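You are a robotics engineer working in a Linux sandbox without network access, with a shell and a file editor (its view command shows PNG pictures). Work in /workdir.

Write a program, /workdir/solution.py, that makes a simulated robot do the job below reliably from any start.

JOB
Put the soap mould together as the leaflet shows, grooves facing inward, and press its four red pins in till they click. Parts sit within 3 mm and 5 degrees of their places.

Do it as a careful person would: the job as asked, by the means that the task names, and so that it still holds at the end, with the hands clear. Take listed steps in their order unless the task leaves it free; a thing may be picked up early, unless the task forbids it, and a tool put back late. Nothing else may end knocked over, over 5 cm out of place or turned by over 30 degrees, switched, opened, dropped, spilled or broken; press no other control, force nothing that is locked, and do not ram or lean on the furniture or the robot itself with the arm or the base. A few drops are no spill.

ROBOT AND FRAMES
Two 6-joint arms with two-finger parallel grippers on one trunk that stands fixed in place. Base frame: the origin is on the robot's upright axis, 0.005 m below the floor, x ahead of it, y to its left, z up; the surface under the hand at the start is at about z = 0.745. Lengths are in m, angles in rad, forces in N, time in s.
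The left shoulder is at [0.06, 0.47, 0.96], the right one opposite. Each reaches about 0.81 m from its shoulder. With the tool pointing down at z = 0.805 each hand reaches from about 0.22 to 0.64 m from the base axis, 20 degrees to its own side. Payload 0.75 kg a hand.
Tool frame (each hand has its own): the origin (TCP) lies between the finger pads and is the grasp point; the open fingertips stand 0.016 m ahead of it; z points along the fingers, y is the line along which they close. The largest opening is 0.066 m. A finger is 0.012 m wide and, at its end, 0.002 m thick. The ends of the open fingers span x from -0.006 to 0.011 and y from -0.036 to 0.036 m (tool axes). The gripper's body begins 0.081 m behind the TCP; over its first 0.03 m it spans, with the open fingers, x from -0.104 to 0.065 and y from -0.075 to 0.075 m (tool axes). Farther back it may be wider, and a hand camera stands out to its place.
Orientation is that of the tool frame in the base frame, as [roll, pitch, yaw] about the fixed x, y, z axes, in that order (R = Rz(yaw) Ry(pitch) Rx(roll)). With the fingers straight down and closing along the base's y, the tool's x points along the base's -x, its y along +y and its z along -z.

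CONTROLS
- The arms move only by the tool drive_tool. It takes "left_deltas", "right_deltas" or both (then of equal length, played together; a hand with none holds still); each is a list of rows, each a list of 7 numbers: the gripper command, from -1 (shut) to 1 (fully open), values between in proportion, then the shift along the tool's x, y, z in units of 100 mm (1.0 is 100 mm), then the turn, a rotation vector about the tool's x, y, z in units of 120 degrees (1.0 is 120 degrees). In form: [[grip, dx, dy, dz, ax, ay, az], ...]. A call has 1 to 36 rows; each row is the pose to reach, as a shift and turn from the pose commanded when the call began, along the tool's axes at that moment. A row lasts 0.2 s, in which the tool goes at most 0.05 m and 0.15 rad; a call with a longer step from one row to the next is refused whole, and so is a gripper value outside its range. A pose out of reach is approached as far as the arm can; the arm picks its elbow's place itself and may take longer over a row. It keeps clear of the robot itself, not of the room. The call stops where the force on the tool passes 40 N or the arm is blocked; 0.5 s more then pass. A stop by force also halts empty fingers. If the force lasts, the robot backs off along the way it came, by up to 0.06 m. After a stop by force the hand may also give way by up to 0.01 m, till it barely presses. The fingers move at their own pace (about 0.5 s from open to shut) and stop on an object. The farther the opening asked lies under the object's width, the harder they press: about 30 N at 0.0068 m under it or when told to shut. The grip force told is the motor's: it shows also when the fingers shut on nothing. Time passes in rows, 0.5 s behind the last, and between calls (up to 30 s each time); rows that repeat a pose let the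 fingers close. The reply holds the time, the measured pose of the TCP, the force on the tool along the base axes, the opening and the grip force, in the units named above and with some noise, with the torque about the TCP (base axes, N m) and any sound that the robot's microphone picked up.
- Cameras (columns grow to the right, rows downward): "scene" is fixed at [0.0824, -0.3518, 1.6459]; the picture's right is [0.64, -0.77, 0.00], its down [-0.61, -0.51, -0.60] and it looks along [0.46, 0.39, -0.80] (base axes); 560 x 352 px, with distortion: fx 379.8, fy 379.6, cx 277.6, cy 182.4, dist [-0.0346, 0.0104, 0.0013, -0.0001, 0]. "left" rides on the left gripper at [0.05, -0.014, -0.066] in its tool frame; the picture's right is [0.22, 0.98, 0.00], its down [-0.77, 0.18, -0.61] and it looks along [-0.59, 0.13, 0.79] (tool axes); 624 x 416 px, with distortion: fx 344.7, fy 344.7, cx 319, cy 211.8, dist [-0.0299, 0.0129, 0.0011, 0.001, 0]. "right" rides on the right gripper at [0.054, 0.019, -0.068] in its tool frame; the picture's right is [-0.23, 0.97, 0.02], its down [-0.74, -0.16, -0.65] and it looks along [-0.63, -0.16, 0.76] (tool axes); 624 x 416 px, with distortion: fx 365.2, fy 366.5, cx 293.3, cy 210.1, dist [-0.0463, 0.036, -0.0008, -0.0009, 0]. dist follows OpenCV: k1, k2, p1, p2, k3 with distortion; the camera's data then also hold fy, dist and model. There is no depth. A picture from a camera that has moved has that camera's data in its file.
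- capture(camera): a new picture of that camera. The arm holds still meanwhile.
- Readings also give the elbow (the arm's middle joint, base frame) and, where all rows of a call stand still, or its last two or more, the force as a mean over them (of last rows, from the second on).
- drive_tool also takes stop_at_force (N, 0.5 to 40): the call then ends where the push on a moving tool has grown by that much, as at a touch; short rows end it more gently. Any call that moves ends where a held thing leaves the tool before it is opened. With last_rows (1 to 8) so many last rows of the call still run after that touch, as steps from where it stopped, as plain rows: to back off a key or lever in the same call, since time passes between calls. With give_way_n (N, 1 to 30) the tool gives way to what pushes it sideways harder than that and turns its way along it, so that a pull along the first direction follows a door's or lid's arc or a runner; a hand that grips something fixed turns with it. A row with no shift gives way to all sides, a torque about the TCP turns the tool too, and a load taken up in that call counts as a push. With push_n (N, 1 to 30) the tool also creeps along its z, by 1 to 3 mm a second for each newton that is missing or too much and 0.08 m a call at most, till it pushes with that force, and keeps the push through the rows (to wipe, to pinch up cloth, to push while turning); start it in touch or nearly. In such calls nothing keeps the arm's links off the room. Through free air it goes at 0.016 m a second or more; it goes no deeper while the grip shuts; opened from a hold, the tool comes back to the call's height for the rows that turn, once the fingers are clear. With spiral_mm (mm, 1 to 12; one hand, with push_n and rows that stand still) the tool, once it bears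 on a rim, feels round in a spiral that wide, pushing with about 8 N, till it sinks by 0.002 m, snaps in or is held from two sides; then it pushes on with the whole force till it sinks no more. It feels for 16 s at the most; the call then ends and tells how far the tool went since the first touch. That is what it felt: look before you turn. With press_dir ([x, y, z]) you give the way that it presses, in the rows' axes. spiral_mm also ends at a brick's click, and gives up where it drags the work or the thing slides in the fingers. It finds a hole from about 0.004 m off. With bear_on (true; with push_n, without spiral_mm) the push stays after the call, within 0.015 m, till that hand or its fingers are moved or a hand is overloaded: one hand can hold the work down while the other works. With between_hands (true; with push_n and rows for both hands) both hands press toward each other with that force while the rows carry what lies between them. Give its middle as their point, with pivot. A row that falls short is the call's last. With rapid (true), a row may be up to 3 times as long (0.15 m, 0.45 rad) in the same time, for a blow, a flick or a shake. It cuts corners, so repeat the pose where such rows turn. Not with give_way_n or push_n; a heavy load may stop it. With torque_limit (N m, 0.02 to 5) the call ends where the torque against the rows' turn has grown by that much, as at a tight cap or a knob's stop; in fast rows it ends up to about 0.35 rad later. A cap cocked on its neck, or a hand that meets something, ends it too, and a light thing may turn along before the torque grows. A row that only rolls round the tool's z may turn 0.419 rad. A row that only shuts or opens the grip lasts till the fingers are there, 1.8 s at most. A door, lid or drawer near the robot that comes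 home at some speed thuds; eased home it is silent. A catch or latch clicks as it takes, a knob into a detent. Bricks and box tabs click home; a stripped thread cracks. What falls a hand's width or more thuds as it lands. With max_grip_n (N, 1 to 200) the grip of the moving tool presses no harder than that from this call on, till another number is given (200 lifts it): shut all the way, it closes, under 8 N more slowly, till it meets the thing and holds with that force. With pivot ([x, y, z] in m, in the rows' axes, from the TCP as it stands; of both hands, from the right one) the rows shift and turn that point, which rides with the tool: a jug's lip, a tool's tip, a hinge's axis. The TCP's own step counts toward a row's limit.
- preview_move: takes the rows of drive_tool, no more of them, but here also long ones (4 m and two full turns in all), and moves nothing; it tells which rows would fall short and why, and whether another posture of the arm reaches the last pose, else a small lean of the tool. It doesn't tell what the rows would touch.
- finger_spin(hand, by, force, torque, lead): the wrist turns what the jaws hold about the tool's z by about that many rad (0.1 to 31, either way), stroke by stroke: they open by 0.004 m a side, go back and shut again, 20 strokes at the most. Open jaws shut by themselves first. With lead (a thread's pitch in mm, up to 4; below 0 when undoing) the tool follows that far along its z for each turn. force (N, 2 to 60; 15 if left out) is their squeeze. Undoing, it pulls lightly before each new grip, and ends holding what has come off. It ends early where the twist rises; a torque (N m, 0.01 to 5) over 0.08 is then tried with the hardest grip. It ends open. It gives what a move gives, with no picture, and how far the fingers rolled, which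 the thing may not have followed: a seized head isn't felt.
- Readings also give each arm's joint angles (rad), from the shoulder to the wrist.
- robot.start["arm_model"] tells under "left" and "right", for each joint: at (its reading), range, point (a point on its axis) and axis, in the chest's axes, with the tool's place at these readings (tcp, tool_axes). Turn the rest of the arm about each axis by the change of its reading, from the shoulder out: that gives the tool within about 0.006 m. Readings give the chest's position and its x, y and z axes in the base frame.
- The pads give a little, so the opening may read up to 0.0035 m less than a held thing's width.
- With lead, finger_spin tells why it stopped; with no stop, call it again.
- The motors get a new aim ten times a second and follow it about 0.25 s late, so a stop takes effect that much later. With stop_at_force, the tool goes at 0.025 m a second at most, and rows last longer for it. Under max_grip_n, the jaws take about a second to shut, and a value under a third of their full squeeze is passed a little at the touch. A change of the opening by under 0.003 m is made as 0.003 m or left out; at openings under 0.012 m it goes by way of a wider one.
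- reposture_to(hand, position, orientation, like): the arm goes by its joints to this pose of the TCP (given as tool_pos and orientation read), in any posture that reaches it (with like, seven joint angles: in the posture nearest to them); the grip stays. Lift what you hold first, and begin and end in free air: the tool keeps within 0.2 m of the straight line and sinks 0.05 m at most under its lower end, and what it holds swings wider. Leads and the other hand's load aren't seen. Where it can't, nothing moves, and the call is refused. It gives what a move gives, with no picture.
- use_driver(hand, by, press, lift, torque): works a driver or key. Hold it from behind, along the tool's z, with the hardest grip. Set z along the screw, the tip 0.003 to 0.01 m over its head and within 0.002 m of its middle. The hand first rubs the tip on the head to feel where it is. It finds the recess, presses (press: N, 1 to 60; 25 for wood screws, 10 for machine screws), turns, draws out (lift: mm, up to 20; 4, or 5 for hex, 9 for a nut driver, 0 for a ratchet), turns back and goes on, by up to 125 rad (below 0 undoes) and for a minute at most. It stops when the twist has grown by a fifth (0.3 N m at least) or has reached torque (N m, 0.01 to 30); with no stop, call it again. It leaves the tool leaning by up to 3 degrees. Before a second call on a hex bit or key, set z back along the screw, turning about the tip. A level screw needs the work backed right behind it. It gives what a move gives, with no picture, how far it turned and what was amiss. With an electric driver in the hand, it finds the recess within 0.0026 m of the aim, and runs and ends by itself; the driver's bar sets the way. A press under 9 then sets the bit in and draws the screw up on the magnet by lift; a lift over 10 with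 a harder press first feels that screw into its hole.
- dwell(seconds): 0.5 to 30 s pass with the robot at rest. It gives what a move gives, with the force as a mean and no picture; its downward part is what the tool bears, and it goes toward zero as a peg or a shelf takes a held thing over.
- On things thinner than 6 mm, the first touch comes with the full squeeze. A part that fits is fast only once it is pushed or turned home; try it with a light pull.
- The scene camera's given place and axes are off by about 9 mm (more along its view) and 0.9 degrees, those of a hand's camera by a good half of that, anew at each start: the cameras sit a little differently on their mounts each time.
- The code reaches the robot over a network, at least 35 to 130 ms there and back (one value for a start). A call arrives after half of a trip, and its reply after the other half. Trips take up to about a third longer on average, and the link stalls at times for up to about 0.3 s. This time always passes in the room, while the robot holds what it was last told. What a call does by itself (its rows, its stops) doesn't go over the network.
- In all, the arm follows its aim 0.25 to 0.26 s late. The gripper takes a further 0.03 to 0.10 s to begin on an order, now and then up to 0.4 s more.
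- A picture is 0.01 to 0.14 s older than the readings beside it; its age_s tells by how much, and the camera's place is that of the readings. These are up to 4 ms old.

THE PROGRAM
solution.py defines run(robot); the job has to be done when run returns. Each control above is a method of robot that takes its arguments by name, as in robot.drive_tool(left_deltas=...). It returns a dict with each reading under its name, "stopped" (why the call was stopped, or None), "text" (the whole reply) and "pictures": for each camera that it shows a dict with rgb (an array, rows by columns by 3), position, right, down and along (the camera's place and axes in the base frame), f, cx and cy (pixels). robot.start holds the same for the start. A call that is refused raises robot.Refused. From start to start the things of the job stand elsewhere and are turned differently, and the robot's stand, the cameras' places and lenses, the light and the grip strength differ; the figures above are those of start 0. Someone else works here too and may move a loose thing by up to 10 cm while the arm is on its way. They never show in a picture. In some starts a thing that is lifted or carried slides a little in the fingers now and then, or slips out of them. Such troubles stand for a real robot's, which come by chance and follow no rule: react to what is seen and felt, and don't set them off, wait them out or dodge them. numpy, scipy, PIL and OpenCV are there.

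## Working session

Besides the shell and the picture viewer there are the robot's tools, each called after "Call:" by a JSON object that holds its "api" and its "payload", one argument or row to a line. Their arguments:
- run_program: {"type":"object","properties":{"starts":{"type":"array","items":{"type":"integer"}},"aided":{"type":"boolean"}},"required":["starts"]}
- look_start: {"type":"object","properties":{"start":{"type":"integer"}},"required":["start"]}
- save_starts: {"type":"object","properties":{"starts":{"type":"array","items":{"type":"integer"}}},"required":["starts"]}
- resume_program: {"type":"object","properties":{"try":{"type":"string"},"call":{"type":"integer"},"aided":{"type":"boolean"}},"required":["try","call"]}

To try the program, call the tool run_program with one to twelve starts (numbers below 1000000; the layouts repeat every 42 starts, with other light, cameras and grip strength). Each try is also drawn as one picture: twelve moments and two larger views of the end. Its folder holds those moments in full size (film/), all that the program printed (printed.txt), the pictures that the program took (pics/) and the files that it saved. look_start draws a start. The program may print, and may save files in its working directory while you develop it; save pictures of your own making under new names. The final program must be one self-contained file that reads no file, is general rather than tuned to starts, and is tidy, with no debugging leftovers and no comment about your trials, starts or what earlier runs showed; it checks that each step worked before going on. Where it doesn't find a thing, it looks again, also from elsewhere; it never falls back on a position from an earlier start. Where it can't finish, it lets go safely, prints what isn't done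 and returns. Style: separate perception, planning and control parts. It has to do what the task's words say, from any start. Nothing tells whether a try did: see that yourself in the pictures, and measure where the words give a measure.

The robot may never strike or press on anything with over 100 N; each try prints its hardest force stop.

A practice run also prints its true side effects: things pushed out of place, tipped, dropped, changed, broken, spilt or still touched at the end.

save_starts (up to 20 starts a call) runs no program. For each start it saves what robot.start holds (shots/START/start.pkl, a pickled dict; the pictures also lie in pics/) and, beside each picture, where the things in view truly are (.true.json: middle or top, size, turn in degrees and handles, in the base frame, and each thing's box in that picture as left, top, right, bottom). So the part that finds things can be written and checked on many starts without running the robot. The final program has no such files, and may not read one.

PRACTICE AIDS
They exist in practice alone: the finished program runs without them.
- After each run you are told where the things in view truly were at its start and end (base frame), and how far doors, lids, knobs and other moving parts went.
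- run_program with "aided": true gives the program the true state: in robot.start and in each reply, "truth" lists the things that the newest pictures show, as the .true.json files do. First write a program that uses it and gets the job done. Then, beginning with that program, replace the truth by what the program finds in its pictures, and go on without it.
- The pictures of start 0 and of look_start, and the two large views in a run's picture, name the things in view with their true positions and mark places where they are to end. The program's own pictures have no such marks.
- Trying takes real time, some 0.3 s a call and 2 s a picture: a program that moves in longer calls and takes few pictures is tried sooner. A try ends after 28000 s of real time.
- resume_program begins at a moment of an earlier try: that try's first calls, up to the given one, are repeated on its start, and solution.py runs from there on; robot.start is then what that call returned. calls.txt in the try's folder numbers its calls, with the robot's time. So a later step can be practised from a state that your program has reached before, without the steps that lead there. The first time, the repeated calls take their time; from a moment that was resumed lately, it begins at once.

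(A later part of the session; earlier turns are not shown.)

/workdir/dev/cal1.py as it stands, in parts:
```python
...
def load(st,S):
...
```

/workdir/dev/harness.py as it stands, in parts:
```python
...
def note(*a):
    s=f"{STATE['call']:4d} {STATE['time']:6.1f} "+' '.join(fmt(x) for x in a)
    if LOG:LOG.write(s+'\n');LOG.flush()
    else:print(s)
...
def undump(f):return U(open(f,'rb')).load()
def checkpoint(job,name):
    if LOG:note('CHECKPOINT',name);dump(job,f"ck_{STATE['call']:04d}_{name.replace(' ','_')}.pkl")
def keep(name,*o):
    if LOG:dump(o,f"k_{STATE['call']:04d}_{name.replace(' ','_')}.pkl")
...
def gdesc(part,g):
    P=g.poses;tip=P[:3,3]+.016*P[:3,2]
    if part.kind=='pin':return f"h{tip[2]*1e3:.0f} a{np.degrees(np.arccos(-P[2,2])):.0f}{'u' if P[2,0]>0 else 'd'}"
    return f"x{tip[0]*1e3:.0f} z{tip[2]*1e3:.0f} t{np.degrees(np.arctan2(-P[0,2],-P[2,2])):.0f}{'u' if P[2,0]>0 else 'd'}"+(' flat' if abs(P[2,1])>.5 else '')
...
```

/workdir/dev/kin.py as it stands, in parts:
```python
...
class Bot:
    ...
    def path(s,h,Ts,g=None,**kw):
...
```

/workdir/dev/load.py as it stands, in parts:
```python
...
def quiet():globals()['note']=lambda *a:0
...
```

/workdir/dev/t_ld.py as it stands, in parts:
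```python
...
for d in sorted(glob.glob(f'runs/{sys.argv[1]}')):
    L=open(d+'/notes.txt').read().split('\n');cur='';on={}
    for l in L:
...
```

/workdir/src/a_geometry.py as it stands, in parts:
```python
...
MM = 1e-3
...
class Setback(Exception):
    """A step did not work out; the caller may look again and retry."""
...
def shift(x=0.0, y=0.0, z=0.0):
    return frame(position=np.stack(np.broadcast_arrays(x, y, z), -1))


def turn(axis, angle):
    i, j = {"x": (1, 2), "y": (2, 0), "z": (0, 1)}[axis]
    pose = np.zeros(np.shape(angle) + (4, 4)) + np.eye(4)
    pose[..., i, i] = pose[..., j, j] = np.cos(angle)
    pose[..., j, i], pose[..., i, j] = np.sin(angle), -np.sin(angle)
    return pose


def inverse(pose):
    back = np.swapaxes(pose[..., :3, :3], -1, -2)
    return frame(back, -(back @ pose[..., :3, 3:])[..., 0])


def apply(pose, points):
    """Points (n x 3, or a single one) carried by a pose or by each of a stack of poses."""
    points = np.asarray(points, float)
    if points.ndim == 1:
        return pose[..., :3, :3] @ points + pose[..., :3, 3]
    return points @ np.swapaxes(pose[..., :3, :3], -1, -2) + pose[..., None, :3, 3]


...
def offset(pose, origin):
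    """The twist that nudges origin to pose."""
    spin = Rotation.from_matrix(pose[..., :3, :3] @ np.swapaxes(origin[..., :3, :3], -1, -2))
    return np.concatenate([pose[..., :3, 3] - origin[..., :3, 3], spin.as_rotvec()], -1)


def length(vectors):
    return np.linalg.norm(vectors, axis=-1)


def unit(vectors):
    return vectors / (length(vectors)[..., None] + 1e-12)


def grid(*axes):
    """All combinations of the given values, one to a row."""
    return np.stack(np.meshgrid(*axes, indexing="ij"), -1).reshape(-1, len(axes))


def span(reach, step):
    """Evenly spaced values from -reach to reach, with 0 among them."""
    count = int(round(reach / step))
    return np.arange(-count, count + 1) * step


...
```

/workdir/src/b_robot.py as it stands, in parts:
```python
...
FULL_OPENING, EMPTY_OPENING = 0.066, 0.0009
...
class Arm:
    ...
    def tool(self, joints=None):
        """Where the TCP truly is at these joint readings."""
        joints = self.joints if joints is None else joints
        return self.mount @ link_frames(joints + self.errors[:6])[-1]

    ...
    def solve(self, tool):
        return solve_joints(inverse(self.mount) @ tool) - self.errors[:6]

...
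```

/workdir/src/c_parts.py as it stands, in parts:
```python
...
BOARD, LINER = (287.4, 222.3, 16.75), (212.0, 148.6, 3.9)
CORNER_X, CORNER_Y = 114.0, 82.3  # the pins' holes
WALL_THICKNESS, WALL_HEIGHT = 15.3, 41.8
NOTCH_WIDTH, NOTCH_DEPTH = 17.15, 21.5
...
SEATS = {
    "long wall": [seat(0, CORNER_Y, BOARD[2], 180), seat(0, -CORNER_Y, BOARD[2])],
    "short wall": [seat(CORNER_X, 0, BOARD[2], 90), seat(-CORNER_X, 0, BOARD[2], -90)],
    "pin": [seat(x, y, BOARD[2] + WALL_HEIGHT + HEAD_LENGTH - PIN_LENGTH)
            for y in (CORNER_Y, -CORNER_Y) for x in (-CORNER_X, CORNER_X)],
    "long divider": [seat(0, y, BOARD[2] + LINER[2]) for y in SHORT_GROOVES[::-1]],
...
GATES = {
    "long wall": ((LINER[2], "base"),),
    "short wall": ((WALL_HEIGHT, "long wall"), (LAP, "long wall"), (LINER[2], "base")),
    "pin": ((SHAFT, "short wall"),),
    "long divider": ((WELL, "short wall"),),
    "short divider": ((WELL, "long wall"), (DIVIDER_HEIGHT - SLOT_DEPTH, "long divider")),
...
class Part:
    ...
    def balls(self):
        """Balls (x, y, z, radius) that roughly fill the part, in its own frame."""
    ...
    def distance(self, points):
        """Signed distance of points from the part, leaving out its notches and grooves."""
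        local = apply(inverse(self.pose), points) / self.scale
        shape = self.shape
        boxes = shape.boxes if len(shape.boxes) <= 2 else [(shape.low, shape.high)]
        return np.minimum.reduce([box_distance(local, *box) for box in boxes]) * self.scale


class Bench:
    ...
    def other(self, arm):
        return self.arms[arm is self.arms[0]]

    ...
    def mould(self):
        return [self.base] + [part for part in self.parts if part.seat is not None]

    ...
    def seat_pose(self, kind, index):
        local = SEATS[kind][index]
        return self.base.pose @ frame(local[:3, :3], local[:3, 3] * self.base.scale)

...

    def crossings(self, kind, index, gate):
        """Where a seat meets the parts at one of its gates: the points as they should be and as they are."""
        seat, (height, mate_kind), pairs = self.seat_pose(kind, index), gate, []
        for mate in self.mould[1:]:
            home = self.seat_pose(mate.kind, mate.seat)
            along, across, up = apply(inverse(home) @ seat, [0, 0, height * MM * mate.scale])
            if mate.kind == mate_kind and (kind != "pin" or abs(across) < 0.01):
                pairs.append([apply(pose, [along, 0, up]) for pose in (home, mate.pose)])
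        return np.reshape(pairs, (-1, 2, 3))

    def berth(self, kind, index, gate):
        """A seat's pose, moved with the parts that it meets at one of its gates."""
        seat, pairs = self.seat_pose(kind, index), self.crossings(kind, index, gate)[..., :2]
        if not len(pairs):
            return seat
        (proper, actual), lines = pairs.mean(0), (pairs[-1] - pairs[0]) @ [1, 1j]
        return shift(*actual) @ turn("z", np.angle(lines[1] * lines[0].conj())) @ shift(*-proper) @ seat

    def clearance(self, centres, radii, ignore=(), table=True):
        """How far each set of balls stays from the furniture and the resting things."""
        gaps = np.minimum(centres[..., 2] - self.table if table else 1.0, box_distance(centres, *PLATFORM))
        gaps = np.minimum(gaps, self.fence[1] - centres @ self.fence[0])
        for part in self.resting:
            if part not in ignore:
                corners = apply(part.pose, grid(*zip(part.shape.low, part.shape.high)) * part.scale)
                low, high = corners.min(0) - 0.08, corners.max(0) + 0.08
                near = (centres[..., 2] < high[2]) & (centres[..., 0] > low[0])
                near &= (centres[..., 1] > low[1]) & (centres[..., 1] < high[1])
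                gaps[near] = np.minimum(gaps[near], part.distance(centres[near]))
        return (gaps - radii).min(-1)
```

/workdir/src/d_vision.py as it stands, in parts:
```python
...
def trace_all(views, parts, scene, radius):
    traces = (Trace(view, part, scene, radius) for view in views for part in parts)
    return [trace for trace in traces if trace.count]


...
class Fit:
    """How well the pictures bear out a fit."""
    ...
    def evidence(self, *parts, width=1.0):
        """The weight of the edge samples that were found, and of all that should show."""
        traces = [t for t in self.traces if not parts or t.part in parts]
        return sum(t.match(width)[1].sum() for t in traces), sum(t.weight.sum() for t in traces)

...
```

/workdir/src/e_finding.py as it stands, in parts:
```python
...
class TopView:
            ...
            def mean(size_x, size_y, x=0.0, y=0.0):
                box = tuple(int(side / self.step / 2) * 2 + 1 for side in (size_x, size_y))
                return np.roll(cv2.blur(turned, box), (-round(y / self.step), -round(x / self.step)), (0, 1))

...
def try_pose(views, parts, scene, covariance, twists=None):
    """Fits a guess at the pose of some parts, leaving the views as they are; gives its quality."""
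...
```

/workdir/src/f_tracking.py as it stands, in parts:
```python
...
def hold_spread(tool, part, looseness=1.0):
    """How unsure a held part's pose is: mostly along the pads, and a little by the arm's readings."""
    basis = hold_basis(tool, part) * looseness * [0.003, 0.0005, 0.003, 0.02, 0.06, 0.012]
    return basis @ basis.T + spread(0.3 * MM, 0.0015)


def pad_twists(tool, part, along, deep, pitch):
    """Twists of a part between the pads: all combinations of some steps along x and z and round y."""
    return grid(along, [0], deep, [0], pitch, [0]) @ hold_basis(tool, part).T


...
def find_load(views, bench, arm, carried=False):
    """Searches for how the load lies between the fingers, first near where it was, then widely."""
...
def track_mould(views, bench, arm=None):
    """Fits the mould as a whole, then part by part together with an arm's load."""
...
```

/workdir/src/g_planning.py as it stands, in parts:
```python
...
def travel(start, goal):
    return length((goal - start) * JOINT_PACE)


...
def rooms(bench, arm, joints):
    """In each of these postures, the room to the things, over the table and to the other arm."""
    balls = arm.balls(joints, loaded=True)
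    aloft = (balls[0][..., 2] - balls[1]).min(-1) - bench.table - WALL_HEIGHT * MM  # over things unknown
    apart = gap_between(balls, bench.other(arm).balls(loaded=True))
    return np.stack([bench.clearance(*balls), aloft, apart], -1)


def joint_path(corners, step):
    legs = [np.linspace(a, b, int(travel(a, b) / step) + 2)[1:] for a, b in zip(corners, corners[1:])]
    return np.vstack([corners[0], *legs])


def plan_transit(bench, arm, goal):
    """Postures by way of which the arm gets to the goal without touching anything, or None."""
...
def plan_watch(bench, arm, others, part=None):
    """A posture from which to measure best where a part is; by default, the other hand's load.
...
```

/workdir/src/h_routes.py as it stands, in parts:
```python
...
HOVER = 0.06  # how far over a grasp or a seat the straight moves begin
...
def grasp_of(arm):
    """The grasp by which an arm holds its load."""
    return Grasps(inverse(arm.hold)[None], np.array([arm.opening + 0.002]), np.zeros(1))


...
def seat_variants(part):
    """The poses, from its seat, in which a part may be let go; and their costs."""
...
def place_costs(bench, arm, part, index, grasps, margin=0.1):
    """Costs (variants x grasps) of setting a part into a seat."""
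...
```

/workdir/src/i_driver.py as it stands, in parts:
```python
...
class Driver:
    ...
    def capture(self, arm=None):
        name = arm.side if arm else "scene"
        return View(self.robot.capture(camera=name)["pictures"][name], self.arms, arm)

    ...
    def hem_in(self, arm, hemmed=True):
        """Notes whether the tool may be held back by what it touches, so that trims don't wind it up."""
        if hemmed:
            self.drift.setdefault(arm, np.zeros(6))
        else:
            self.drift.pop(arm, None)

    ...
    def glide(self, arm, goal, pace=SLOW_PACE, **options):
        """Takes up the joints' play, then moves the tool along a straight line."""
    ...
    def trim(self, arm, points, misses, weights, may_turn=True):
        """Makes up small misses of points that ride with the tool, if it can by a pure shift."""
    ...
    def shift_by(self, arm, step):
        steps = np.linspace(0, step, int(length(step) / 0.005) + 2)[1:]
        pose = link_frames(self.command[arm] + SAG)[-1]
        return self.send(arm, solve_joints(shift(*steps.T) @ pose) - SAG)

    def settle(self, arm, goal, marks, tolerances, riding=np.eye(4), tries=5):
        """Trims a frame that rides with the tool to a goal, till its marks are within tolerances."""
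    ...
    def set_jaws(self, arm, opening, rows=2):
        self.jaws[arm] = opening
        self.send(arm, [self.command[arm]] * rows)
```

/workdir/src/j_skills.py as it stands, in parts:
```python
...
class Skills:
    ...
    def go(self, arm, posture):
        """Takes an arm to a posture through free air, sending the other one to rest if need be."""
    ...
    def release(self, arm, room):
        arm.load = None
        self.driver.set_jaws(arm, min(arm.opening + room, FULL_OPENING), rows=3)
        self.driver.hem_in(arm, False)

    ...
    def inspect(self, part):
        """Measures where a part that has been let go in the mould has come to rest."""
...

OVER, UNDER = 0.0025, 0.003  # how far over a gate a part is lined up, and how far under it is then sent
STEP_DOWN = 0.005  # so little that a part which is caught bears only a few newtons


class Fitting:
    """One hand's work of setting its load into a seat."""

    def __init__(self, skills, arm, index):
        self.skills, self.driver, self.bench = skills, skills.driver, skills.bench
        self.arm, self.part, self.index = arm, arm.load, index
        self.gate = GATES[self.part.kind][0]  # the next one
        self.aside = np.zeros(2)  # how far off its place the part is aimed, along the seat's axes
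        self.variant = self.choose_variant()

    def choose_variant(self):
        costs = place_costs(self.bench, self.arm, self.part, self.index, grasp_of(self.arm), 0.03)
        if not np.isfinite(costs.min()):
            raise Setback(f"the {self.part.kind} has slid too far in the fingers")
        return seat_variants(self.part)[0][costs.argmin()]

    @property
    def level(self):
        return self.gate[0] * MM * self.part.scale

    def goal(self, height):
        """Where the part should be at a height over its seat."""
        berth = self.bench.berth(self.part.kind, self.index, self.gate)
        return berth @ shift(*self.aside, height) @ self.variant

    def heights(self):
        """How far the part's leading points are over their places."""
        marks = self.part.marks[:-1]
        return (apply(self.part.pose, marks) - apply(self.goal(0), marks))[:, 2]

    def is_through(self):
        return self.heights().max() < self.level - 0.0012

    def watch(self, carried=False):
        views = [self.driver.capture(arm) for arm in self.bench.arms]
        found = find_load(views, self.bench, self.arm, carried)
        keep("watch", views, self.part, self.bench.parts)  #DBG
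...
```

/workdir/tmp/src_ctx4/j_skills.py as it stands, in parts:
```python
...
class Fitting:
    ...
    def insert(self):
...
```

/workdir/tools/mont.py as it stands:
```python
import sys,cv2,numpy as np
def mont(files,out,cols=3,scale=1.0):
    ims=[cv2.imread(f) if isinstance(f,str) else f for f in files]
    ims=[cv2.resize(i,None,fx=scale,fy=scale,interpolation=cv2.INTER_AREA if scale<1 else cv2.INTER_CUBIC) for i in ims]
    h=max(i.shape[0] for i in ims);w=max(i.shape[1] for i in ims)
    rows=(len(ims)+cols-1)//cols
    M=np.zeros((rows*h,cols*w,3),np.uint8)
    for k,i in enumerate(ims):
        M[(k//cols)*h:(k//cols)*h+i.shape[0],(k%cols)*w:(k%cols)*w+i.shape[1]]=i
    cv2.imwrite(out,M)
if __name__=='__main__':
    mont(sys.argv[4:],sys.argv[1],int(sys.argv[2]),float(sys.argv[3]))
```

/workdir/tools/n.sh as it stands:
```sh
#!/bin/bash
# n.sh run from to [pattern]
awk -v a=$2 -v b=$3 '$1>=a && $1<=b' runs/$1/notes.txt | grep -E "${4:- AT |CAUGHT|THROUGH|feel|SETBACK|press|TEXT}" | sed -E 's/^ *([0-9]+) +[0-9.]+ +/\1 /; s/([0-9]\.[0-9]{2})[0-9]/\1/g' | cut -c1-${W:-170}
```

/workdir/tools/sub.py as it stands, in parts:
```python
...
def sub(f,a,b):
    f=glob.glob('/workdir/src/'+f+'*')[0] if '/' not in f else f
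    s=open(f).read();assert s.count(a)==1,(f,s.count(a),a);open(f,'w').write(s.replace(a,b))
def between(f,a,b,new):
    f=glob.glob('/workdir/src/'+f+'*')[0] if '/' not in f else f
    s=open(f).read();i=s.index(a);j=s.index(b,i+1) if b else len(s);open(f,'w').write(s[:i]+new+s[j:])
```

```bash
cd /workdir && rm -rf tmp/src_ctx7 && cp -r src tmp/src_ctx7 && cat tools/sub.py && cat > tmp/e.py <<'E'
exec(open('tools/sub.py').read())
import glob
f=glob.glob('src/j_*')[0];s=open(f).read()
i=s.index('OVER, UNDER = ')
s=s[:i]+'''OVER, UNDER = 0.0025, 0.003  # how far over a gate a part is lined up, and how far under it is then sent
STEP_DOWN = 0.005  # so little that a part which is caught bears only a few newtons
FLOOR = (0.0, "base")  # the seat itself, taken as a gate
HOOK_TILT = 0.05  # so that one notch of a short wall takes hold before the other


class Fitting:
    """One hand's work of setting its load into a seat.

    The part is turned only in free air; among the other parts it is guided by pure shifts.
    """

    def __init__(self, skills, arm, index):
        self.skills, self.driver, self.bench = skills, skills.driver, skills.bench
        self.arm, self.part, self.index = arm, arm.load, index
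        self.gates = GATES[self.part.kind]
        self.catches = dict.fromkeys([*self.gates, FLOOR], 0)  # how often it was caught at each
        self.seen = False  # whether the part has been made out since it was carried
        self.choose_variant(0)
        self.aim_at(self.gates[0])

    def choose_variant(self, reluctance):
        arm, variants = self.arm, seat_variants(self.part)[0]
        costs = place_costs(self.bench, arm, self.part, self.index, grasp_of(arm), 0.03)[:, 0]
        costs += reluctance * travel(arm.joints, arm.solve(self.seat @ variants @ inverse(arm.hold)))
        if not np.isfinite(costs.min()):
            raise Setback(f"the {self.part.kind} has slid too far in the fingers")
        self.variant = variants[costs.argmin()]

    def aim_at(self, gate, ends=slice(None)):
        """Aims some ends at a gate: clear of the liner, and elsewhere a little otherwise after a catch."""
        count = self.catches[gate]
        spiral = 0.15 * count * np.array([np.cos(2.4 * count), np.sin(2.4 * count)])
        self.aside = MM * np.array([0, -0.7 - 0.5 * min(count, 4)] if gate[1] == "base" else spiral)
        self.gate, self.level, self.ends = gate, gate[0] * MM * self.part.scale, ends

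    @property
    def seat(self):
        return self.bench.seat_pose(self.part.kind, self.index)

    def goal(self, height, tilt=0.0):
        """Where the part should be with its lower end at a height over the gate."""
        height += self.level + abs(tilt) * CORNER_Y * MM
        berth = self.bench.berth(self.part.kind, self.index, self.gate)
        return berth @ shift(*self.aside, height) @ turn("y", tilt) @ self.variant

    def leads(self):
        """The part's points that are to pass the gate, and their ways to where they are to pass it."""
        passing = self.seat @ shift(*self.aside, self.level) @ self.variant
        proper, actual = self.bench.crossings(self.part.kind, self.index, self.gate)[:, self.ends]
        points = apply(self.part.pose @ inverse(passing), proper)
        return points, actual - points

    def pending(self):
        """Which of these points are not through."""
        ways = self.leads()[1]
        return (ways[:, 2] < 0.0012) | (length(ways[:, :2]) > 0.008)

    def splay(self):
        """How far the parts at the gate stand outward of their places."""
        proper, actual = self.bench.crossings(self.part.kind, self.index, self.gate)
        return ((actual - proper) * unit(proper - proper.mean(0))).sum(1)

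    def watch(self):
        """Measures the part and the mould anew; tells whether the part was made out."""
        views = [self.driver.capture(arm) for arm in self.bench.arms]
        found = find_load(views, self.bench, self.arm, carried=not self.seen)
        self.seen |= found
        keep("watch", views, self.part, self.bench.parts)  #DBG
        track_mould(views, self.bench, self.arm if found else None)
        note(" AT", self.level / MM, -self.leads()[1] @ self.seat[:3, :3] / MM, "push", self.driver.push[self.arm], "" if found else "BLIND")  #DBG
        keep("watch", views, self.part, self.bench.parts)  #DBG
        return found

    def approach(self):
        arm, watcher = self.arm, self.bench.other(self.arm)
        heights = OVER, -self.level, HOVER + 0.015 - self.level
        postures = [arm.solve(self.goal(height) @ inverse(arm.hold)) for height in heights]
        self.skills.go(arm, postures[-1])
        self.driver.jaws[watcher] = FULL_OPENING
        self.skills.go(watcher, plan_watch(self.bench, watcher, postures))
        self.watch()
        self.choose_variant(1.0)

    def line_up(self, tilt=0.0):
        """Brings the part through free air to just over its first gate."""
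        def steer(height, tries, slack):
            tolerances = np.array([[0.55, 0.45, 1.6]] * (len(marks) - 1) + [[2, 1.2, 9]]) * MM * slack
            return self.driver.settle(arm, self.goal(height, tilt), marks, tolerances, arm.hold, tries)

        arm, marks = self.arm, self.part.marks
        self.driver.hem_in(arm, False)
        self.driver.glide(arm, self.goal(0.012, tilt) @ inverse(arm.hold))
        self.watch()
        steer(max(-self.leads()[1][:, 2].max(), 0.006), 3, 1.5)
        self.guide(OVER, trims=0)
        for attempt in range(4):
            if not self.watch():
                raise Setback(f"the {self.part.kind} cannot be made out in the {arm.side} hand")
            if attempt == 3 or steer(OVER, 0, 1 + 0.2 * attempt):
                break
            steer(OVER, 5, 1)
        self.driver.hem_in(arm)

    def guide(self, height, leading=slice(None), force=2, trims=4):
        """Shifts the part till its leading points are a height over the gate, or under it, or it bears."""
        def rise():
            depths = self.leads()[1][leading, 2]
            return height + (depths.min() if height < 0 else depths.max())

        for extra in range(-int(abs(rise()) / STEP_DOWN), trims + 1):
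            (points, ways), extra = self.leads(), max(extra, 0)
            centred = length(ways.mean(0)[:2]) < (0.4 + 0.08 * extra) * MM
            if rise() > -1 * MM if height < 0 else centred and abs(rise()) < 1.5 * MM:
                break
            step = np.clip(rise() - 0.6 * MM * extra * (height < 0), -STEP_DOWN, 2 * STEP_DOWN)
            misses = np.tile(np.r_[ways.mean(0)[:2], step], (len(points), 1))
            weights = np.tile(np.diag([1 / 0.45, 1 / 0.45, 1 / 1.2]) / MM, (len(points), 1, 1))
            self.driver.trim(self.arm, points, misses, weights, may_turn=False)
            note("  guide", height / MM, -self.leads()[1] @ self.seat[:3, :3] / MM, self.driver.push[self.arm])  #DBG
            lag = (self.leads()[0] - points)[:, 2].mean() - step
            if lag > 1.5 * MM and self.driver.push[self.arm] > force:
                break

    def feel(self, end):
        """Slides a point that bears lightly on a rim toward its opening."""
        way = unit(self.leads()[1][end] * [1, 1, 0])
        for _ in range(8):
            note("  feel", self.leads()[1][end] / MM, self.driver.push[self.arm])  #DBG
            if not self.pending()[end] or self.leads()[1][end] @ way < -0.2 * MM:
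                break
            self.driver.shift_by(self.arm, 1.2 * MM * way)
        self.watch()

    def thread(self, gate, ends=slice(None)):
        """Takes some ends of the part through a gate; tells whether the way down is open."""
        first, at_liner = gate == self.gates[0], gate[1] == "base"
        for hop in range(3):
            self.aim_at(gate, ends)
            leading, over = self.pending(), 0 if hop and at_liner else OVER
            if leading.any() and (hop or not first):
                self.guide(over, leading, trims=0)
                self.watch()
                self.guide(over, leading)
            self.guide(-UNDER, force=2 if first else 3.5)
            self.watch()
            for end in range(0 if "wall" in self.part.kind else len(leading)):  # loose walls would follow
                if self.pending()[end] and length(self.leads()[1][end]) < 0.005:
                    self.feel(end)
            if not self.pending().any():
                note("THROUGH", self.part.kind, self.index, self.gate, "attempt", self.catches[gate])  #DBG
                return True
            note("CAUGHT", self.part.kind, self.index, self.gate)  #DBG
            self.catches[gate] += 1
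            if first and self.pending().all():
                break
        return at_liner and not first

    def draw_in(self, end):
        """Hooks one notch of a short wall over a long wall that stands too far out, and draws that in."""
        side = np.sign(apply(inverse(self.seat), self.leads()[0][end])[0])
        note("DRAWIN", end, self.splay() / MM)  #DBG
        self.line_up(side * HOOK_TILT)
        if self.thread(self.gates[0]) and self.thread(self.gates[1], [end]):
            for _ in range(3):
                if self.splay()[end] > 0.3 * MM:
                    play = (NOTCH_WIDTH - WALL_THICKNESS) / 2 * MM
                    self.aside = np.array([-side * (self.splay()[end] + play), 0])
                    self.level -= self.leads()[1][0, 2]
                    self.guide(0)
                    self.watch()

    def go_in(self):
        draws = 0
        for _ in range(7):
            if self.part.kind == "short wall" and self.splay().sum() > (1.1 + 0.3 * draws) * MM:
                self.draw_in(self.splay().argmax())
                draws += 1
            else:
                self.line_up()
                if all(self.thread(gate) for gate in self.gates):
                    return
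            self.aim_at(self.gates[0])
            self.guide(0.005, trims=0)
        raise Setback(f"the {self.part.kind} does not go in")

    def set_down(self):
        if self.part.kind == "pin":  # it would jam if it were held all the way
            return self.guide(0.012 - self.level)
        self.aim_at(FLOOR)
        if self.part.kind != "long wall":
            self.aside = np.zeros(2)
            return self.guide(-0.1 * MM, force=5)
        for inward in np.array([0.15, 0.9, 1.6]) * MM:  # till both ends are near the liner
            self.aside = np.array([0, inward])
            self.guide(0)
            self.watch()
            if (self.leads()[1] @ self.seat[:3, 1]).max() < inward + 0.6 * MM:
                break

    def let_go(self):
        part = self.part
        self.skills.release(self.arm, 0.026 if part.kind == "long wall" else 0.014)
        part.pose, part.seat = part.pose @ inverse(self.variant), self.index
        self.skills.rise(self.arm)

    def perform(self):
        self.approach()
        checkpoint(self.skills.job, "over")  #DBG
        try:
            self.go_in()
            self.set_down()
        except Setback:
            self.aim_at(self.gates[0])
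            if not self.pending().any():  # to lift it now could carry other parts along
                self.let_go()
            raise
        self.let_go()
        if self.part.kind != "pin":
            self.driver.set_jaws(self.arm, FULL_OPENING, rows=1)
            self.skills.inspect(self.part)
'''
open(f,'w').write(s)
between('c_','    def crossings(self','    def clearance(','''    def crossings(self, kind, index, gate):
        """Where a seat meets the parts at one of its gates: the points as they should be and as they are."""
        seat, (height, mate_kind), pairs = self.seat_pose(kind, index), gate, []
        if mate_kind == "base":
            reach = np.abs(SEATS[kind][index][:3, 0]) @ LINER / 2
            return np.array([apply(seat, grid((-reach, reach), [0], [height]) * MM * self.base.scale)] * 2)
        for mate in self.mould[1:]:
            home = self.seat_pose(mate.kind, mate.seat)
            along, across, up = apply(inverse(home) @ seat, [0, 0, height * MM * mate.scale])
            if mate.kind == mate_kind and (kind != "pin" or abs(across) < 0.01):
                pairs.append([apply(pose, [along, 0, up]) for pose in (home, mate.pose)])
        return np.swapaxes(pairs, 0, 1)

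    def berth(self, kind, index, gate):
        """A seat's pose, moved with the parts that it meets at one of its gates."""
        points = self.crossings(kind, index, gate)[..., :2]
        (proper, actual), lines = points.mean(1), (points[:, -1] - points[:, 0]) @ [1, 1j]
        motion = shift(*actual) @ turn("z", np.angle(lines[1] * lines[0].conj())) @ shift(*-proper)
        return motion @ self.seat_pose(kind, index)

''')
E
python tmp/e.py; sed -n '/def berth/,/def clearance/p' src/c_*
```

```text
import glob
def sub(f,a,b):
    f=glob.glob('/workdir/src/'+f+'*')[0] if '/' not in f else f
    s=open(f).read();assert s.count(a)==1,(f,s.count(a),a);open(f,'w').write(s.replace(a,b))
def between(f,a,b,new):
    f=glob.glob('/workdir/src/'+f+'*')[0] if '/' not in f else f
    s=open(f).read();i=s.index(a);j=s.index(b,i+1) if b else len(s);open(f,'w').write(s[:i]+new+s[j:])
    def berth(self, kind, index, gate):
        """A seat's pose, moved with the parts that it meets at one of its gates."""
        points = self.crossings(kind, index, gate)[..., :2]
        (proper, actual), lines = points.mean(1), (points[:, -1] - points[:, 0]) @ [1, 1j]
        motion = shift(*actual) @ turn("z", np.angle(lines[1] * lines[0].conj())) @ shift(*-proper)
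        return motion @ self.seat_pose(kind, index)

    def clearance(self, centres, radii, ignore=(), table=True):
```

```bash
cd /workdir && W=140 tools/n.sh 024_start8 495 594 ' AT |CAUGHT|THROUGH| load|seated|PLACED|watcher' | head -60; cat dev/refit.py | head -30
```

```text
497 load 0.45 0.45 [-0.4 0.0 0.0 5.6 -59.8 -3.3] 17.30
497 AT 50.30 [-5.7 2.3 76.9 -3.9 -0.7 76.8] push 0.44
500 load 0.48 0.48 [0.2 0.0 -0.0 0.3 -44.3 -0.1] 17.30
500 AT 50.30 [0.1 2.1 63.3 1.6 -1.1 63.2] push 0.02
506 load 0.47 0.47 [0.3 0.0 -0.3 0.2 -23.9 -0.1] 17.30
506 AT 50.30 [-0.8 1.3 52.9 0.8 -1.4 52.8] push 0.59
509 load 0.49 0.49 [-0.1 0.0 -0.3 -1.3 -3.9 0.6] 17.30
509 AT 50.30 [-0.1 -0.2 52.1 0.3 -1.0 52.1] push -1.01
512 load 0.48 0.48 [-0.5 -0.1 -0.0 -2.1 -1.2 1.0] 17.30
512 AT 50.30 [0.3 0.4 51.0 0.7 -0.1 51.0] push 2.01
512 CAUGHT pin 0 (51.7, 'short wall') [51.0]
520 load 0.50 0.50 [-0.7 -0.1 0.4 0.8 -7.7 -0.4] 17.30
520 AT 50.30 [-1.4 0.7 51.1 -0.8 -1.3 51.1] push -0.16
523 load 0.49 0.49 [-0.7 -0.1 0.0 0.3 -2.7 -0.1] 17.30
523 AT 50.30 [-1.3 -2.8 54.4 -1.3 -2.7 54.4] push -7.26
527 load 0.48 0.48 [-0.2 -0.1 -0.1 -3.7 -22.4 1.6] 17.30
527 AT 50.30 [-0.8 0.9 51.4 -0.2 -0.5 51.4] push -0.16
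532 load 0.49 0.49 [-0.8 -0.0 0.3 -4.6 -2.6 1.9] 17.30
532 AT 50.30 [-0.3 0.5 53.8 0.6 -1.0 53.8] push -1.99
536 load 0.50 0.50 [-0.4 -0.1 -0.1 -3.0 -3.8 1.3] 17.30
536 AT 50.30 [0.1 1.0 50.9 1.5 -1.0 50.9] push 3.79
536 CAUGHT pin 0 (51.7, 'short wall') [50.9]
546 load 0.51 0.51 [-0.6 -0.1 -0.0 -4.6 -0.1 2.0] 17.30
546 AT 50.30 [-0.3 -1.0 51.1 1.3 -3.7 51.0] push 0.16
549 load 0.46 0.46 [-1.0 0.1 0.9 -3.5 -22.7 1.4] 17.30
549 AT 50.30 [0.4 -2.8 52.7 2.2 -3.8 52.6] push -7.94
551 load 0.48 0.48 [-0.7 -0.0 0.3 -0.6 -3.2 0.2] 17.30
551 AT 50.30 [-0.5 -1.4 52.6 1.8 -3.1 52.5] push -7.94
555 load 0.46 0.46 [-0.5 -0.1 -0.2 -0.8 7.0 0.5] 17.30
555 AT 50.30 [0.4 -0.3 52.8 -0.1 -0.3 52.8] push -1.33
559 load 0.47 0.47 [-0.2 -0.1 -0.2 -3.0 2.9 1.4] 17.30
559 AT 50.30 [0.8 -0.3 47.8 -0.6 -1.0 47.8] push 0.56
559 THROUGH pin 0 (51.7, 'short wall') attempt 2
570 watcher 2.32 0.61 [158.7 -41.1 167.5]
573 seated pin 0 [44.0 39.4 15.0 13.5 12.5 10.3 1.5 1.1]
573 PLACED pin 0 False [8.2 -5.6 5.3 5.5 -5.9 5.3]
591 watcher 2.76 0.52 [189.7 -2.2 321.7]
594 seated pin 0 [27.8 20.9 25.4 26.4 18.5 5.7 4.3 2.9]
"""refit.py start:call ... : refits the load and draws it"""
from load import *
quiet();ims=[]
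for a in sys.argv[2:]:
    s,c=a.split(':');views,part,parts=undump(glob.glob(f'runs/{sys.argv[1]}_start{s}/k_{int(c):04d}_*')[0])[:3]
    arm=[v.arm for v in views if v.arm.load is part][0];tool=arm.tool()
    q=try_pose(views,[part],parts,hold_spread(tool,part),pad_twists(tool,part,span(0.007,0.001),span(0.007,0.001),span(0.09,0.01)))
    print(a,q,[np.round(Fit(trace_all([v],[part],parts,3),None).evidence(),1) for v in views])
    ims+=[draw(v,[part],parts) for v in views[-2:]]
mont(ims,'/workdir/tmp/a.png',2,1.0)
```

```bash
cd /workdir && export OPENBLAS_NUM_THREADS=1; python dev/refit.py 024 8:497 8:532; cat > tmp/p.py <<'E'
import sys;sys.path.insert(0,'dev')
from load import *
quiet()
for s,c in ((8,497),(8,509),(8,532)):
    views,part,parts=undump(glob.glob(f'runs/024_start{s}/k_{c:04d}_*')[0])[:3]
    arm=[v.arm for v in views if v.arm.load is part][0];tool=arm.tool();hold=arm.hold;out=[]
    for pitch in span(0.48,0.08):
        part.pose = tool @ shift(0, 0, 0.01) @ turn("y", pitch) @ shift(z=-0.01) @ hold
        twists = pad_twists(tool, part, span(0.007, 0.001), span(0.007, 0.001), span(0.09, 0.01))
        q=try_pose(views, [part], parts, hold_spread(tool, part), twists)
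        out.append(f'{offset(inverse(tool)@part.pose@inverse(hold),np.eye(4))[4]:.2f}:{q:.2f}')
    print(*out)
E
python tmp/p.py
```

```text
8:497 0.4772546542071077 [array([27.8, 41.2]), array([0.2, 4.4])]
8:532 0.4969963063490004 [array([27. , 43.5]), array([0, 0])]
-0.44:0.30 -0.38:0.32 -0.31:0.34 -0.15:0.49 -0.13:0.49 -0.11:0.48 -0.05:0.48 0.02:0.46 0.18:0.41 0.25:0.39 0.31:0.39 0.36:0.38 0.45:0.36
-0.39:0.27 -0.35:0.27 -0.26:0.35 -0.19:0.36 -0.05:0.50 -0.04:0.50 -0.01:0.49 0.04:0.49 0.10:0.47 0.26:0.40 0.32:0.38 0.38:0.38 0.46:0.37
-0.46:0.28 -0.28:0.30 -0.29:0.29 -0.08:0.46 -0.07:0.49 -0.03:0.49 -0.00:0.50 0.05:0.50 0.09:0.49 0.28:0.39 0.35:0.38 0.41:0.38 0.48:0.37
```

View /workdir/tmp/a.png

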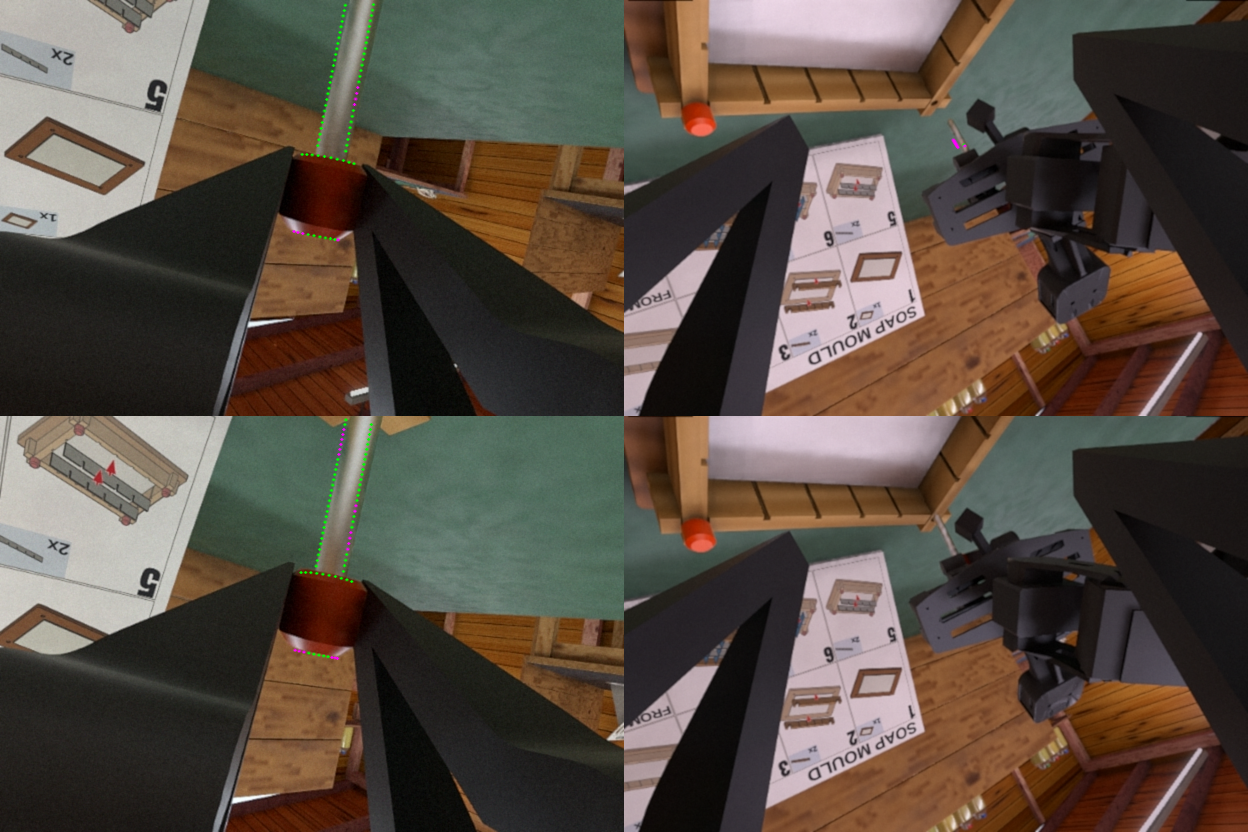

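```bash
cd /workdir && export OPENBLAS_NUM_THREADS=1; cat > dev/t_watch.py <<'E'
"""evidence in the watcher's view at the third watch of each fitting"""
from load import *
import re
quiet()
for d in sorted(glob.glob('runs/'+sys.argv[1])):
    L=open(d+'/notes.txt').read().split('\n');w=None;n=0;out=[]
    for l in L:
        if ' watcher' in l:w=l.split('watcher')[1].replace('[','').replace(']','').split();n=0
        if ' AT ' in l:
            n+=1
            if n==3:
                c=int(l.split()[0]);f=glob.glob(f'{d}/k_{c:04d}_watch*')
                if not f:continue
                views,part,parts=undump(f[0])[:3]
                if part.kind!=sys.argv[2]:continue
                v=[v for v in views if v.arm.load is not part][0]
                e=Fit(trace_all([v],[part],parts,3),None).evidence()
                out.append(f'{c}: s{float(w[0]):.1f} v{float(w[1]):.2f} d{length(np.array(w[2:5],float)):.0f} {e[0]:.0f}/{e[1]:.0f}')
    print(d[9:],' | '.join(out))
E
python dev/t_watch.py '024_*' pin
```

```text
start0 
start10 353: s0.7 v0.78 d148 23/46 | 487: s1.2 v0.53 d297 13/29 | 572: s0.9 v0.69 d188 29/51 | 642: s0.7 v0.58 d148 22/41
start13 971: s0.8 v0.75 d149 32/50 | 1039: s0.8 v0.64 d187 18/37 | 1126: s0.8 v0.78 d148 31/53 | 1237: s1.1 v0.64 d236 26/42
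start14 
start16 370: s0.9 v0.58 d235 20/35 | 439: s0.7 v0.75 d148 15/42 | 488: s1.0 v0.69 d236 21/40 | 563: s1.1 v0.64 d238 16/35 | 653: s1.0 v0.61 d236 11/23
start2 334: s0.7 v0.78 d148 26/44 | 394: s0.7 v0.72 d148 25/42 | 448: s0.7 v0.61 d146 17/37 | 538: s1.2 v0.58 d237 28/49
start4 576: s0.9 v0.64 d149 26/43 | 642: s0.8 v0.67 d188 18/41 | 757: s0.9 v0.69 d236 19/42 | 826: s1.0 v0.75 d237 24/44
start5 
start6 336: s0.9 v0.64 d237 20/39 | 394: s0.6 v0.75 d148 25/44 | 468: s1.1 v0.67 d236 16/49
start7 425: s0.6 v0.78 d148 23/45 | 482: s0.7 v0.58 d146 22/40 | 555: s1.1 v0.64 d237 25/45 | 640: s1.1 v0.67 d237 20/38
start8 370: s0.7 v0.64 d147 25/43 | 450: s0.7 v0.64 d148 27/45 | 506: s5.1 v0.00 d377 0/2 | 646: s1.0 v0.58 d237 15/37 | 735: s1.1 v0.61 d238 25/45
start9 428: s1.0 v0.58 d236 17/46 | 488: s0.8 v0.58 d186 13/31 | 556: s0.8 v0.61 d145 25/39 | 633: s1.0 v0.61 d236 25/41
```

```bash
cd /workdir && export OPENBLAS_NUM_THREADS=1; ls runs/024_start8/ck_04*; cat > tmp/p.py <<'E'
import sys;sys.path.insert(0,'dev')
from load import *
job=undump(glob.glob('runs/024_start8/ck_049*over.pkl')[0]);bench=job.bench
arm=[a for a in bench.arms if a.load][0];part=arm.load;w=bench.other(arm)
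note=lambda *a:print('    ',*a)
V=seat_variants(part)[0];costs=place_costs(bench,arm,part,0,grasp_of(arm),0.03)[:,0]
seat=bench.seat_pose('pin',0);print(seat[:3,3],harness.gdesc(part,grasp_of(arm)[0]))
for v,c in zip(V,costs):
    if np.isfinite(c):
        P=[arm.solve(seat@shift(z=h)@v@inverse(arm.hold)) for h in (0.053,0,0.075)]
        arm.joints=P[-1]
        print(round(c,2),arm.tool()[:3,2],P[0].round(2));t=time.time()
        try:plan_watch(bench,w,P)
        except Setback as e:print(e)
        print(time.time()-t)
E
python tmp/p.py
```

```text
runs/024_start8/ck_0403_step4.pkl
runs/024_start8/ck_0426_step5.pkl
runs/024_start8/ck_0437_step5.pkl
runs/024_start8/ck_0444_over.pkl
runs/024_start8/ck_0460_step5.pkl
runs/024_start8/ck_0484_step6.pkl
runs/024_start8/ck_0492_step6.pklTraceback (most recent call last):
  File "/workdir/tmp/p.py", line 3, in <module>
    job=undump(glob.glob('runs/024_start8/ck_049*over.pkl')[0]);bench=job.bench
               ~~~~~~~~~~~~~~~~~~~~~~~~~~~~~~~~~~~~~~~~~~~~^^^
IndexError: list index out of range
```

```bash
cd /workdir && export OPENBLAS_NUM_THREADS=1; sed -i 's/ck_049\*over/ck_050*over/' tmp/p.py; python tmp/p.py; W=140 tools/n.sh 024_start8 484 497 'ROUTE|watcher|costs'
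```

```text
[0.54 0.19 0.74] h55 a54d
1.62 [-0.39 -0.71 -0.59] [-0.22  1.05  0.8  -0.92  1.64  2.04]
   0    0.0  watcher 0.904 0.611 [-136.2 -102.7 75.9]
0.10161852836608887
0.61 [-0.2  -0.79 -0.59] [-0.21  0.85  1.18 -1.01  1.34  2.05]
   0    0.0  watcher 1.029 0.611 [-86.7 147.9 75.9]
0.08329272270202637
0.48 [ 0.01 -0.81 -0.59] [-0.22  0.71  1.45 -1.15  1.07  2.05]
   0    0.0  watcher 0.922 0.583 [-45.6 165.2 75.9]
0.08371710777282715
0.48 [ 0.22 -0.78 -0.59] [-0.26  0.6   1.67 -1.34  0.81  2.08]
   0    0.0  watcher 0.853 0.611 [-56.7 132.4 36.4]
0.08274340629577637
0.54 [ 0.42 -0.69 -0.59] [-0.32  0.52  1.83 -1.63  0.56  2.16]
   0    0.0  watcher 0.848 0.583 [-13.7 153.7 104.3]
0.08053040504455566
2.45 [ 0.79 -0.2  -0.59] [-0.64  0.48  1.91  1.96  0.37 -2.16]
   0    0.0  watcher 0.855 0.639 [17.3 181.4 48.1]
0.08337044715881348
1.02 [ 0.81  0.01 -0.59] [-0.73  0.54  1.8   1.52  0.61 -1.95]
   0    0.0  watcher 0.856 0.639 [15.2 181.6 48.1]
0.08289313316345215
0.48 [ 0.78  0.22 -0.59] [-0.8   0.63  1.63  1.26  0.86 -1.89]
   0    0.0  watcher 0.933 0.556 [53.2 187.2 133.7]
0.08279657363891602
0.48 [ 0.69  0.42 -0.59] [-0.83  0.74  1.4   1.07  1.12 -1.87]
   0    0.0  watcher 0.987 0.556 [75.3 217.3 62.8]
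0.08351325988769531
0.68 [ 0.56  0.58 -0.59] [-0.83  0.89  1.11  0.95  1.39 -1.87]
   0    0.0  watcher 1.052 0.583 [128.8 190.3 62.8]
0.10631680488586426
484 costs [3.0 2.9 6.2 6.2]
484 ROUTE 3.0 pin pick L h57 a60d at [283.6 212.3]
492 costs [0.5 0.5 6.2 6.2]
492 ROUTE 0.5 pin fit L 0
494 watcher 5.14 0.00 [324.3 107.0 159.2]
```

```bash
cd /workdir && export OPENBLAS_NUM_THREADS=1; cat > tmp/p.py <<'E'
import sys;sys.path.insert(0,'dev')
from load import *
note=lambda *a:print('    ',*a)
for ck,idx in (('runs/024_start8/ck_0492_step6.pkl',0),(glob.glob('runs/024_start16/ck_012[0-7]_step*')[-1],1)):
    job=undump(ck);bench=job.bench
    arm=[a for a in bench.arms if a.load][0];part=arm.load;w=bench.other(arm)
    V=seat_variants(part)[0];costs=place_costs(bench,arm,part,idx,grasp_of(arm),0.03)[:,0]
    seat=bench.seat_pose(part.kind,idx);v=V[costs.argmin()]
    P=[arm.solve(seat@shift(z=h)@v@inverse(arm.hold)) for h in (0.053,0,0.075)]
    print(ck,'watcher at',w.joints,w.tool()[:3,3],w.tool()[:3,2],'holder from',arm.joints,arm.tool()[:3,3],'to',P[-1],arm.tool(P[-1])[:3,3])
    print('rooms holder',rooms(bench,arm,np.array([arm.joints,P[-1]])),plan_transit(bench,arm,P[-1]) is not None, plan_transit(bench,w,w.rest) is not None)
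    arm.joints=P[-1]
    print('rooms',rooms(bench,w,w.joints), plan_transit(bench,w,w.rest) is not None)
    plan_watch(bench,w,P)
job=undump(glob.glob('runs/024_start10/ck_0392_setback.pkl')[0]);bench=job.bench
for a in bench.arms:print(a.joints,a.tool()[:3,3],rooms(bench,a,a.joints),plan_transit(bench,a,a.rest) is not None)
E
python tmp/p.py
```

```text
runs/024_start8/ck_0492_step6.pkl watcher at [ 0.98  0.69  1.01 -0.15  1.37  1.1 ] [ 0.39 -0.03  0.92] [ 0.13 -0.02 -0.99] holder from [-0.67  0.49  1.75 -0.24  1.27 -0.36] [0.31 0.21 0.83] to [-0.85  0.72  1.42  1.18  1.17 -1.94] [0.53 0.18 0.88]
rooms holder [[0.04 0.03 0.11]
 [0.02 0.04 0.01]] False True
rooms [0.16 0.12 0.01] True
   0    0.0  watcher 5.142 0.000 [235.5 95.8 275.0]
runs/024_start16/ck_0127_step1.pkl watcher at [ 1.01  0.86  1.2  -1.06  0.68  1.48] [0.48 0.02 0.84] [ 0.76  0.19 -0.62] holder from [-0.51  0.59  1.45  0.22  0.89 -0.86] [0.53 0.25 0.85] to [-0.87  0.73  1.11 -0.12  1.06  0.54] [0.42 0.01 0.87]
rooms holder [[ 0.01  0.02  0.11]
 [ 0.07  0.05 -0.03]] False True
rooms [ 0.06  0.04 -0.03] FalseTraceback (most recent call last):
  File "/workdir/tmp/p.py", line 14, in <module>
    plan_watch(bench,w,P)
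    ~~~~~~~~~~^^^^^^^^^^^
  File "/workdir/src/g_planning.py", line 138, in plan_watch
    posture = first_free(bench, arm, postures[np.argsort(cost + 2 * bench.whim(len(cost)))], others)
  File "/workdir/src/g_planning.py", line 91, in first_free
    raise Setback(f"the {arm.side} hand finds no place to look from")
load.Setback: the right hand finds no place to look from
```

```bash
cd /workdir && export OPENBLAS_NUM_THREADS=1; cat > tmp/p.py <<'E'
import sys;sys.path.insert(0,'dev')
import load
from load import *
load.note=lambda *a:print('    ',*a)
pt=load.plan_transit
def spy(bench,arm,goal):
    r=pt(bench,arm,goal);print('transit',arm.side,goal.round(2),arm.tool(goal)[:3,3],rooms(bench,arm,goal)*1e3,r is not None);return r
load.plan_transit=spy
job=undump('runs/024_start8/ck_0492_step6.pkl');bench=job.bench;idx=0
arm=[a for a in bench.arms if a.load][0];part=arm.load;w=bench.other(arm)
V=seat_variants(part)[0];costs=place_costs(bench,arm,part,idx,grasp_of(arm),0.03)[:,0]
seat=bench.seat_pose(part.kind,idx);v=V[costs.argmin()]
P=[arm.solve(seat@shift(z=h)@v@inverse(arm.hold)) for h in (0.053,0,0.075)]
arm.joints=P[-1];w.joints=w.rest;print(w.opening)
plan_watch(bench,w,P)
w.opening=0.066
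plan_watch(bench,w,P)
print('--- 16')
job=undump('runs/024_start16/ck_0128_setback.pkl');bench=job.bench;idx=1
arm=[a for a in bench.arms if a.load][0];part=arm.load;w=bench.other(arm)
V=seat_variants(part)[0];costs=place_costs(bench,arm,part,idx,grasp_of(arm),0.03)[:,0]
seat=bench.seat_pose(part.kind,idx);v=V[costs.argmin()]
P=arm.solve(seat@shift(z=.075)@v@inverse(arm.hold))
print(rooms(bench,arm,arm.joints)*1e3);spy(bench,arm,P)
c,r=arm.balls(loaded=True)
print([(p.kind,round((p.distance(c)-r).min()*1e3),(p.distance(c)-r).argmin()) for p in bench.resting if (p.distance(c)-r).min()<.04])
print((rooms(bench,arm,joint_path([arm.joints,arm.joints+[0,-.16,0,0,0,0],P],.06))*1e3).round().T)
print('--- 10');os.system("W=150 tools/n.sh 024_start10 388 395 .")
E
python tmp/p.py
```

```text
388 TEXT None ['heard: snap']
388 press 8 8.18 [-1.6 1.5 2.2] [1.1 -1.5 11.3]
390 CHECKPOINT step5
390 costs [20.3 11.2 10.4 15.9 6.8 6.2 10.7 6.3 5.5]
390 ROUTE 6.8 pin pick L h21 a72d at [284.6 259.9]
392 follow pin 1 0.49 [0.4 0.1 -0.0 0.2 0.2 0.6]
392 follow pin 1 0.34 [0.2 0.5 -0.0 -0.0 -0.2 -7.1]
392 follow pin 1 0.58 [0.8 1.0 0.0 -0.0 0.0 -7.7]
392 SETBACK the left arm finds no free way
392 CHECKPOINT setback
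0.0
transit right [0.94 0.26 1.72 0.3  0.47 0.06] [ 0.36 -0.02  0.97] [200.55 173.72  64.61] True
      watcher 5.141610105983712 0.0 [324.31 107.01 159.16]
transit right [ 0.63  1.01  0.84  1.03  0.68 -2.59] [0.57 0.03 0.88] [33.41 62.46 56.62] True
      watcher 0.988962206812751 0.5277777777777778 [ 75.21 217.32  62.78]
--- 16
[  8.64  22.83 579.6 ]
transit left [-0.87  0.73  1.11 -0.12  1.06  0.54] [0.42 0.01 0.87] [ 71.54  49.85 313.16] False
[('leaflet', 9, np.int64(88))]
[[  9.   6.   4.   9.  17.  27.  29.  32.  35.  39.  44.  48.  54.  59.  65.  72.  72.  70.  68.  66.  63.  61.  59.  57.  56.  59.  64.  71.  80.  90.  99.  97.  95.  90.  72.]
 [ 23.  39.  53.  67.  81.  95.  94.  93.  91.  90.  89.  87.  86.  85.  84.  82.  81.  80.  78.  77.  75.  74.  72.  71.  69.  68.  66.  63.  61.  59.  57.  55.  53.  52.  50.]
 [580. 575. 572. 568. 566. 564. 555. 547. 539. 531. 523. 516. 508. 501. 494. 486. 478. 470. 462. 455. 447. 440. 434. 427. 421. 413. 401. 389. 377. 365. 354. 343. 333. 323. 313.]]
--- 10
```

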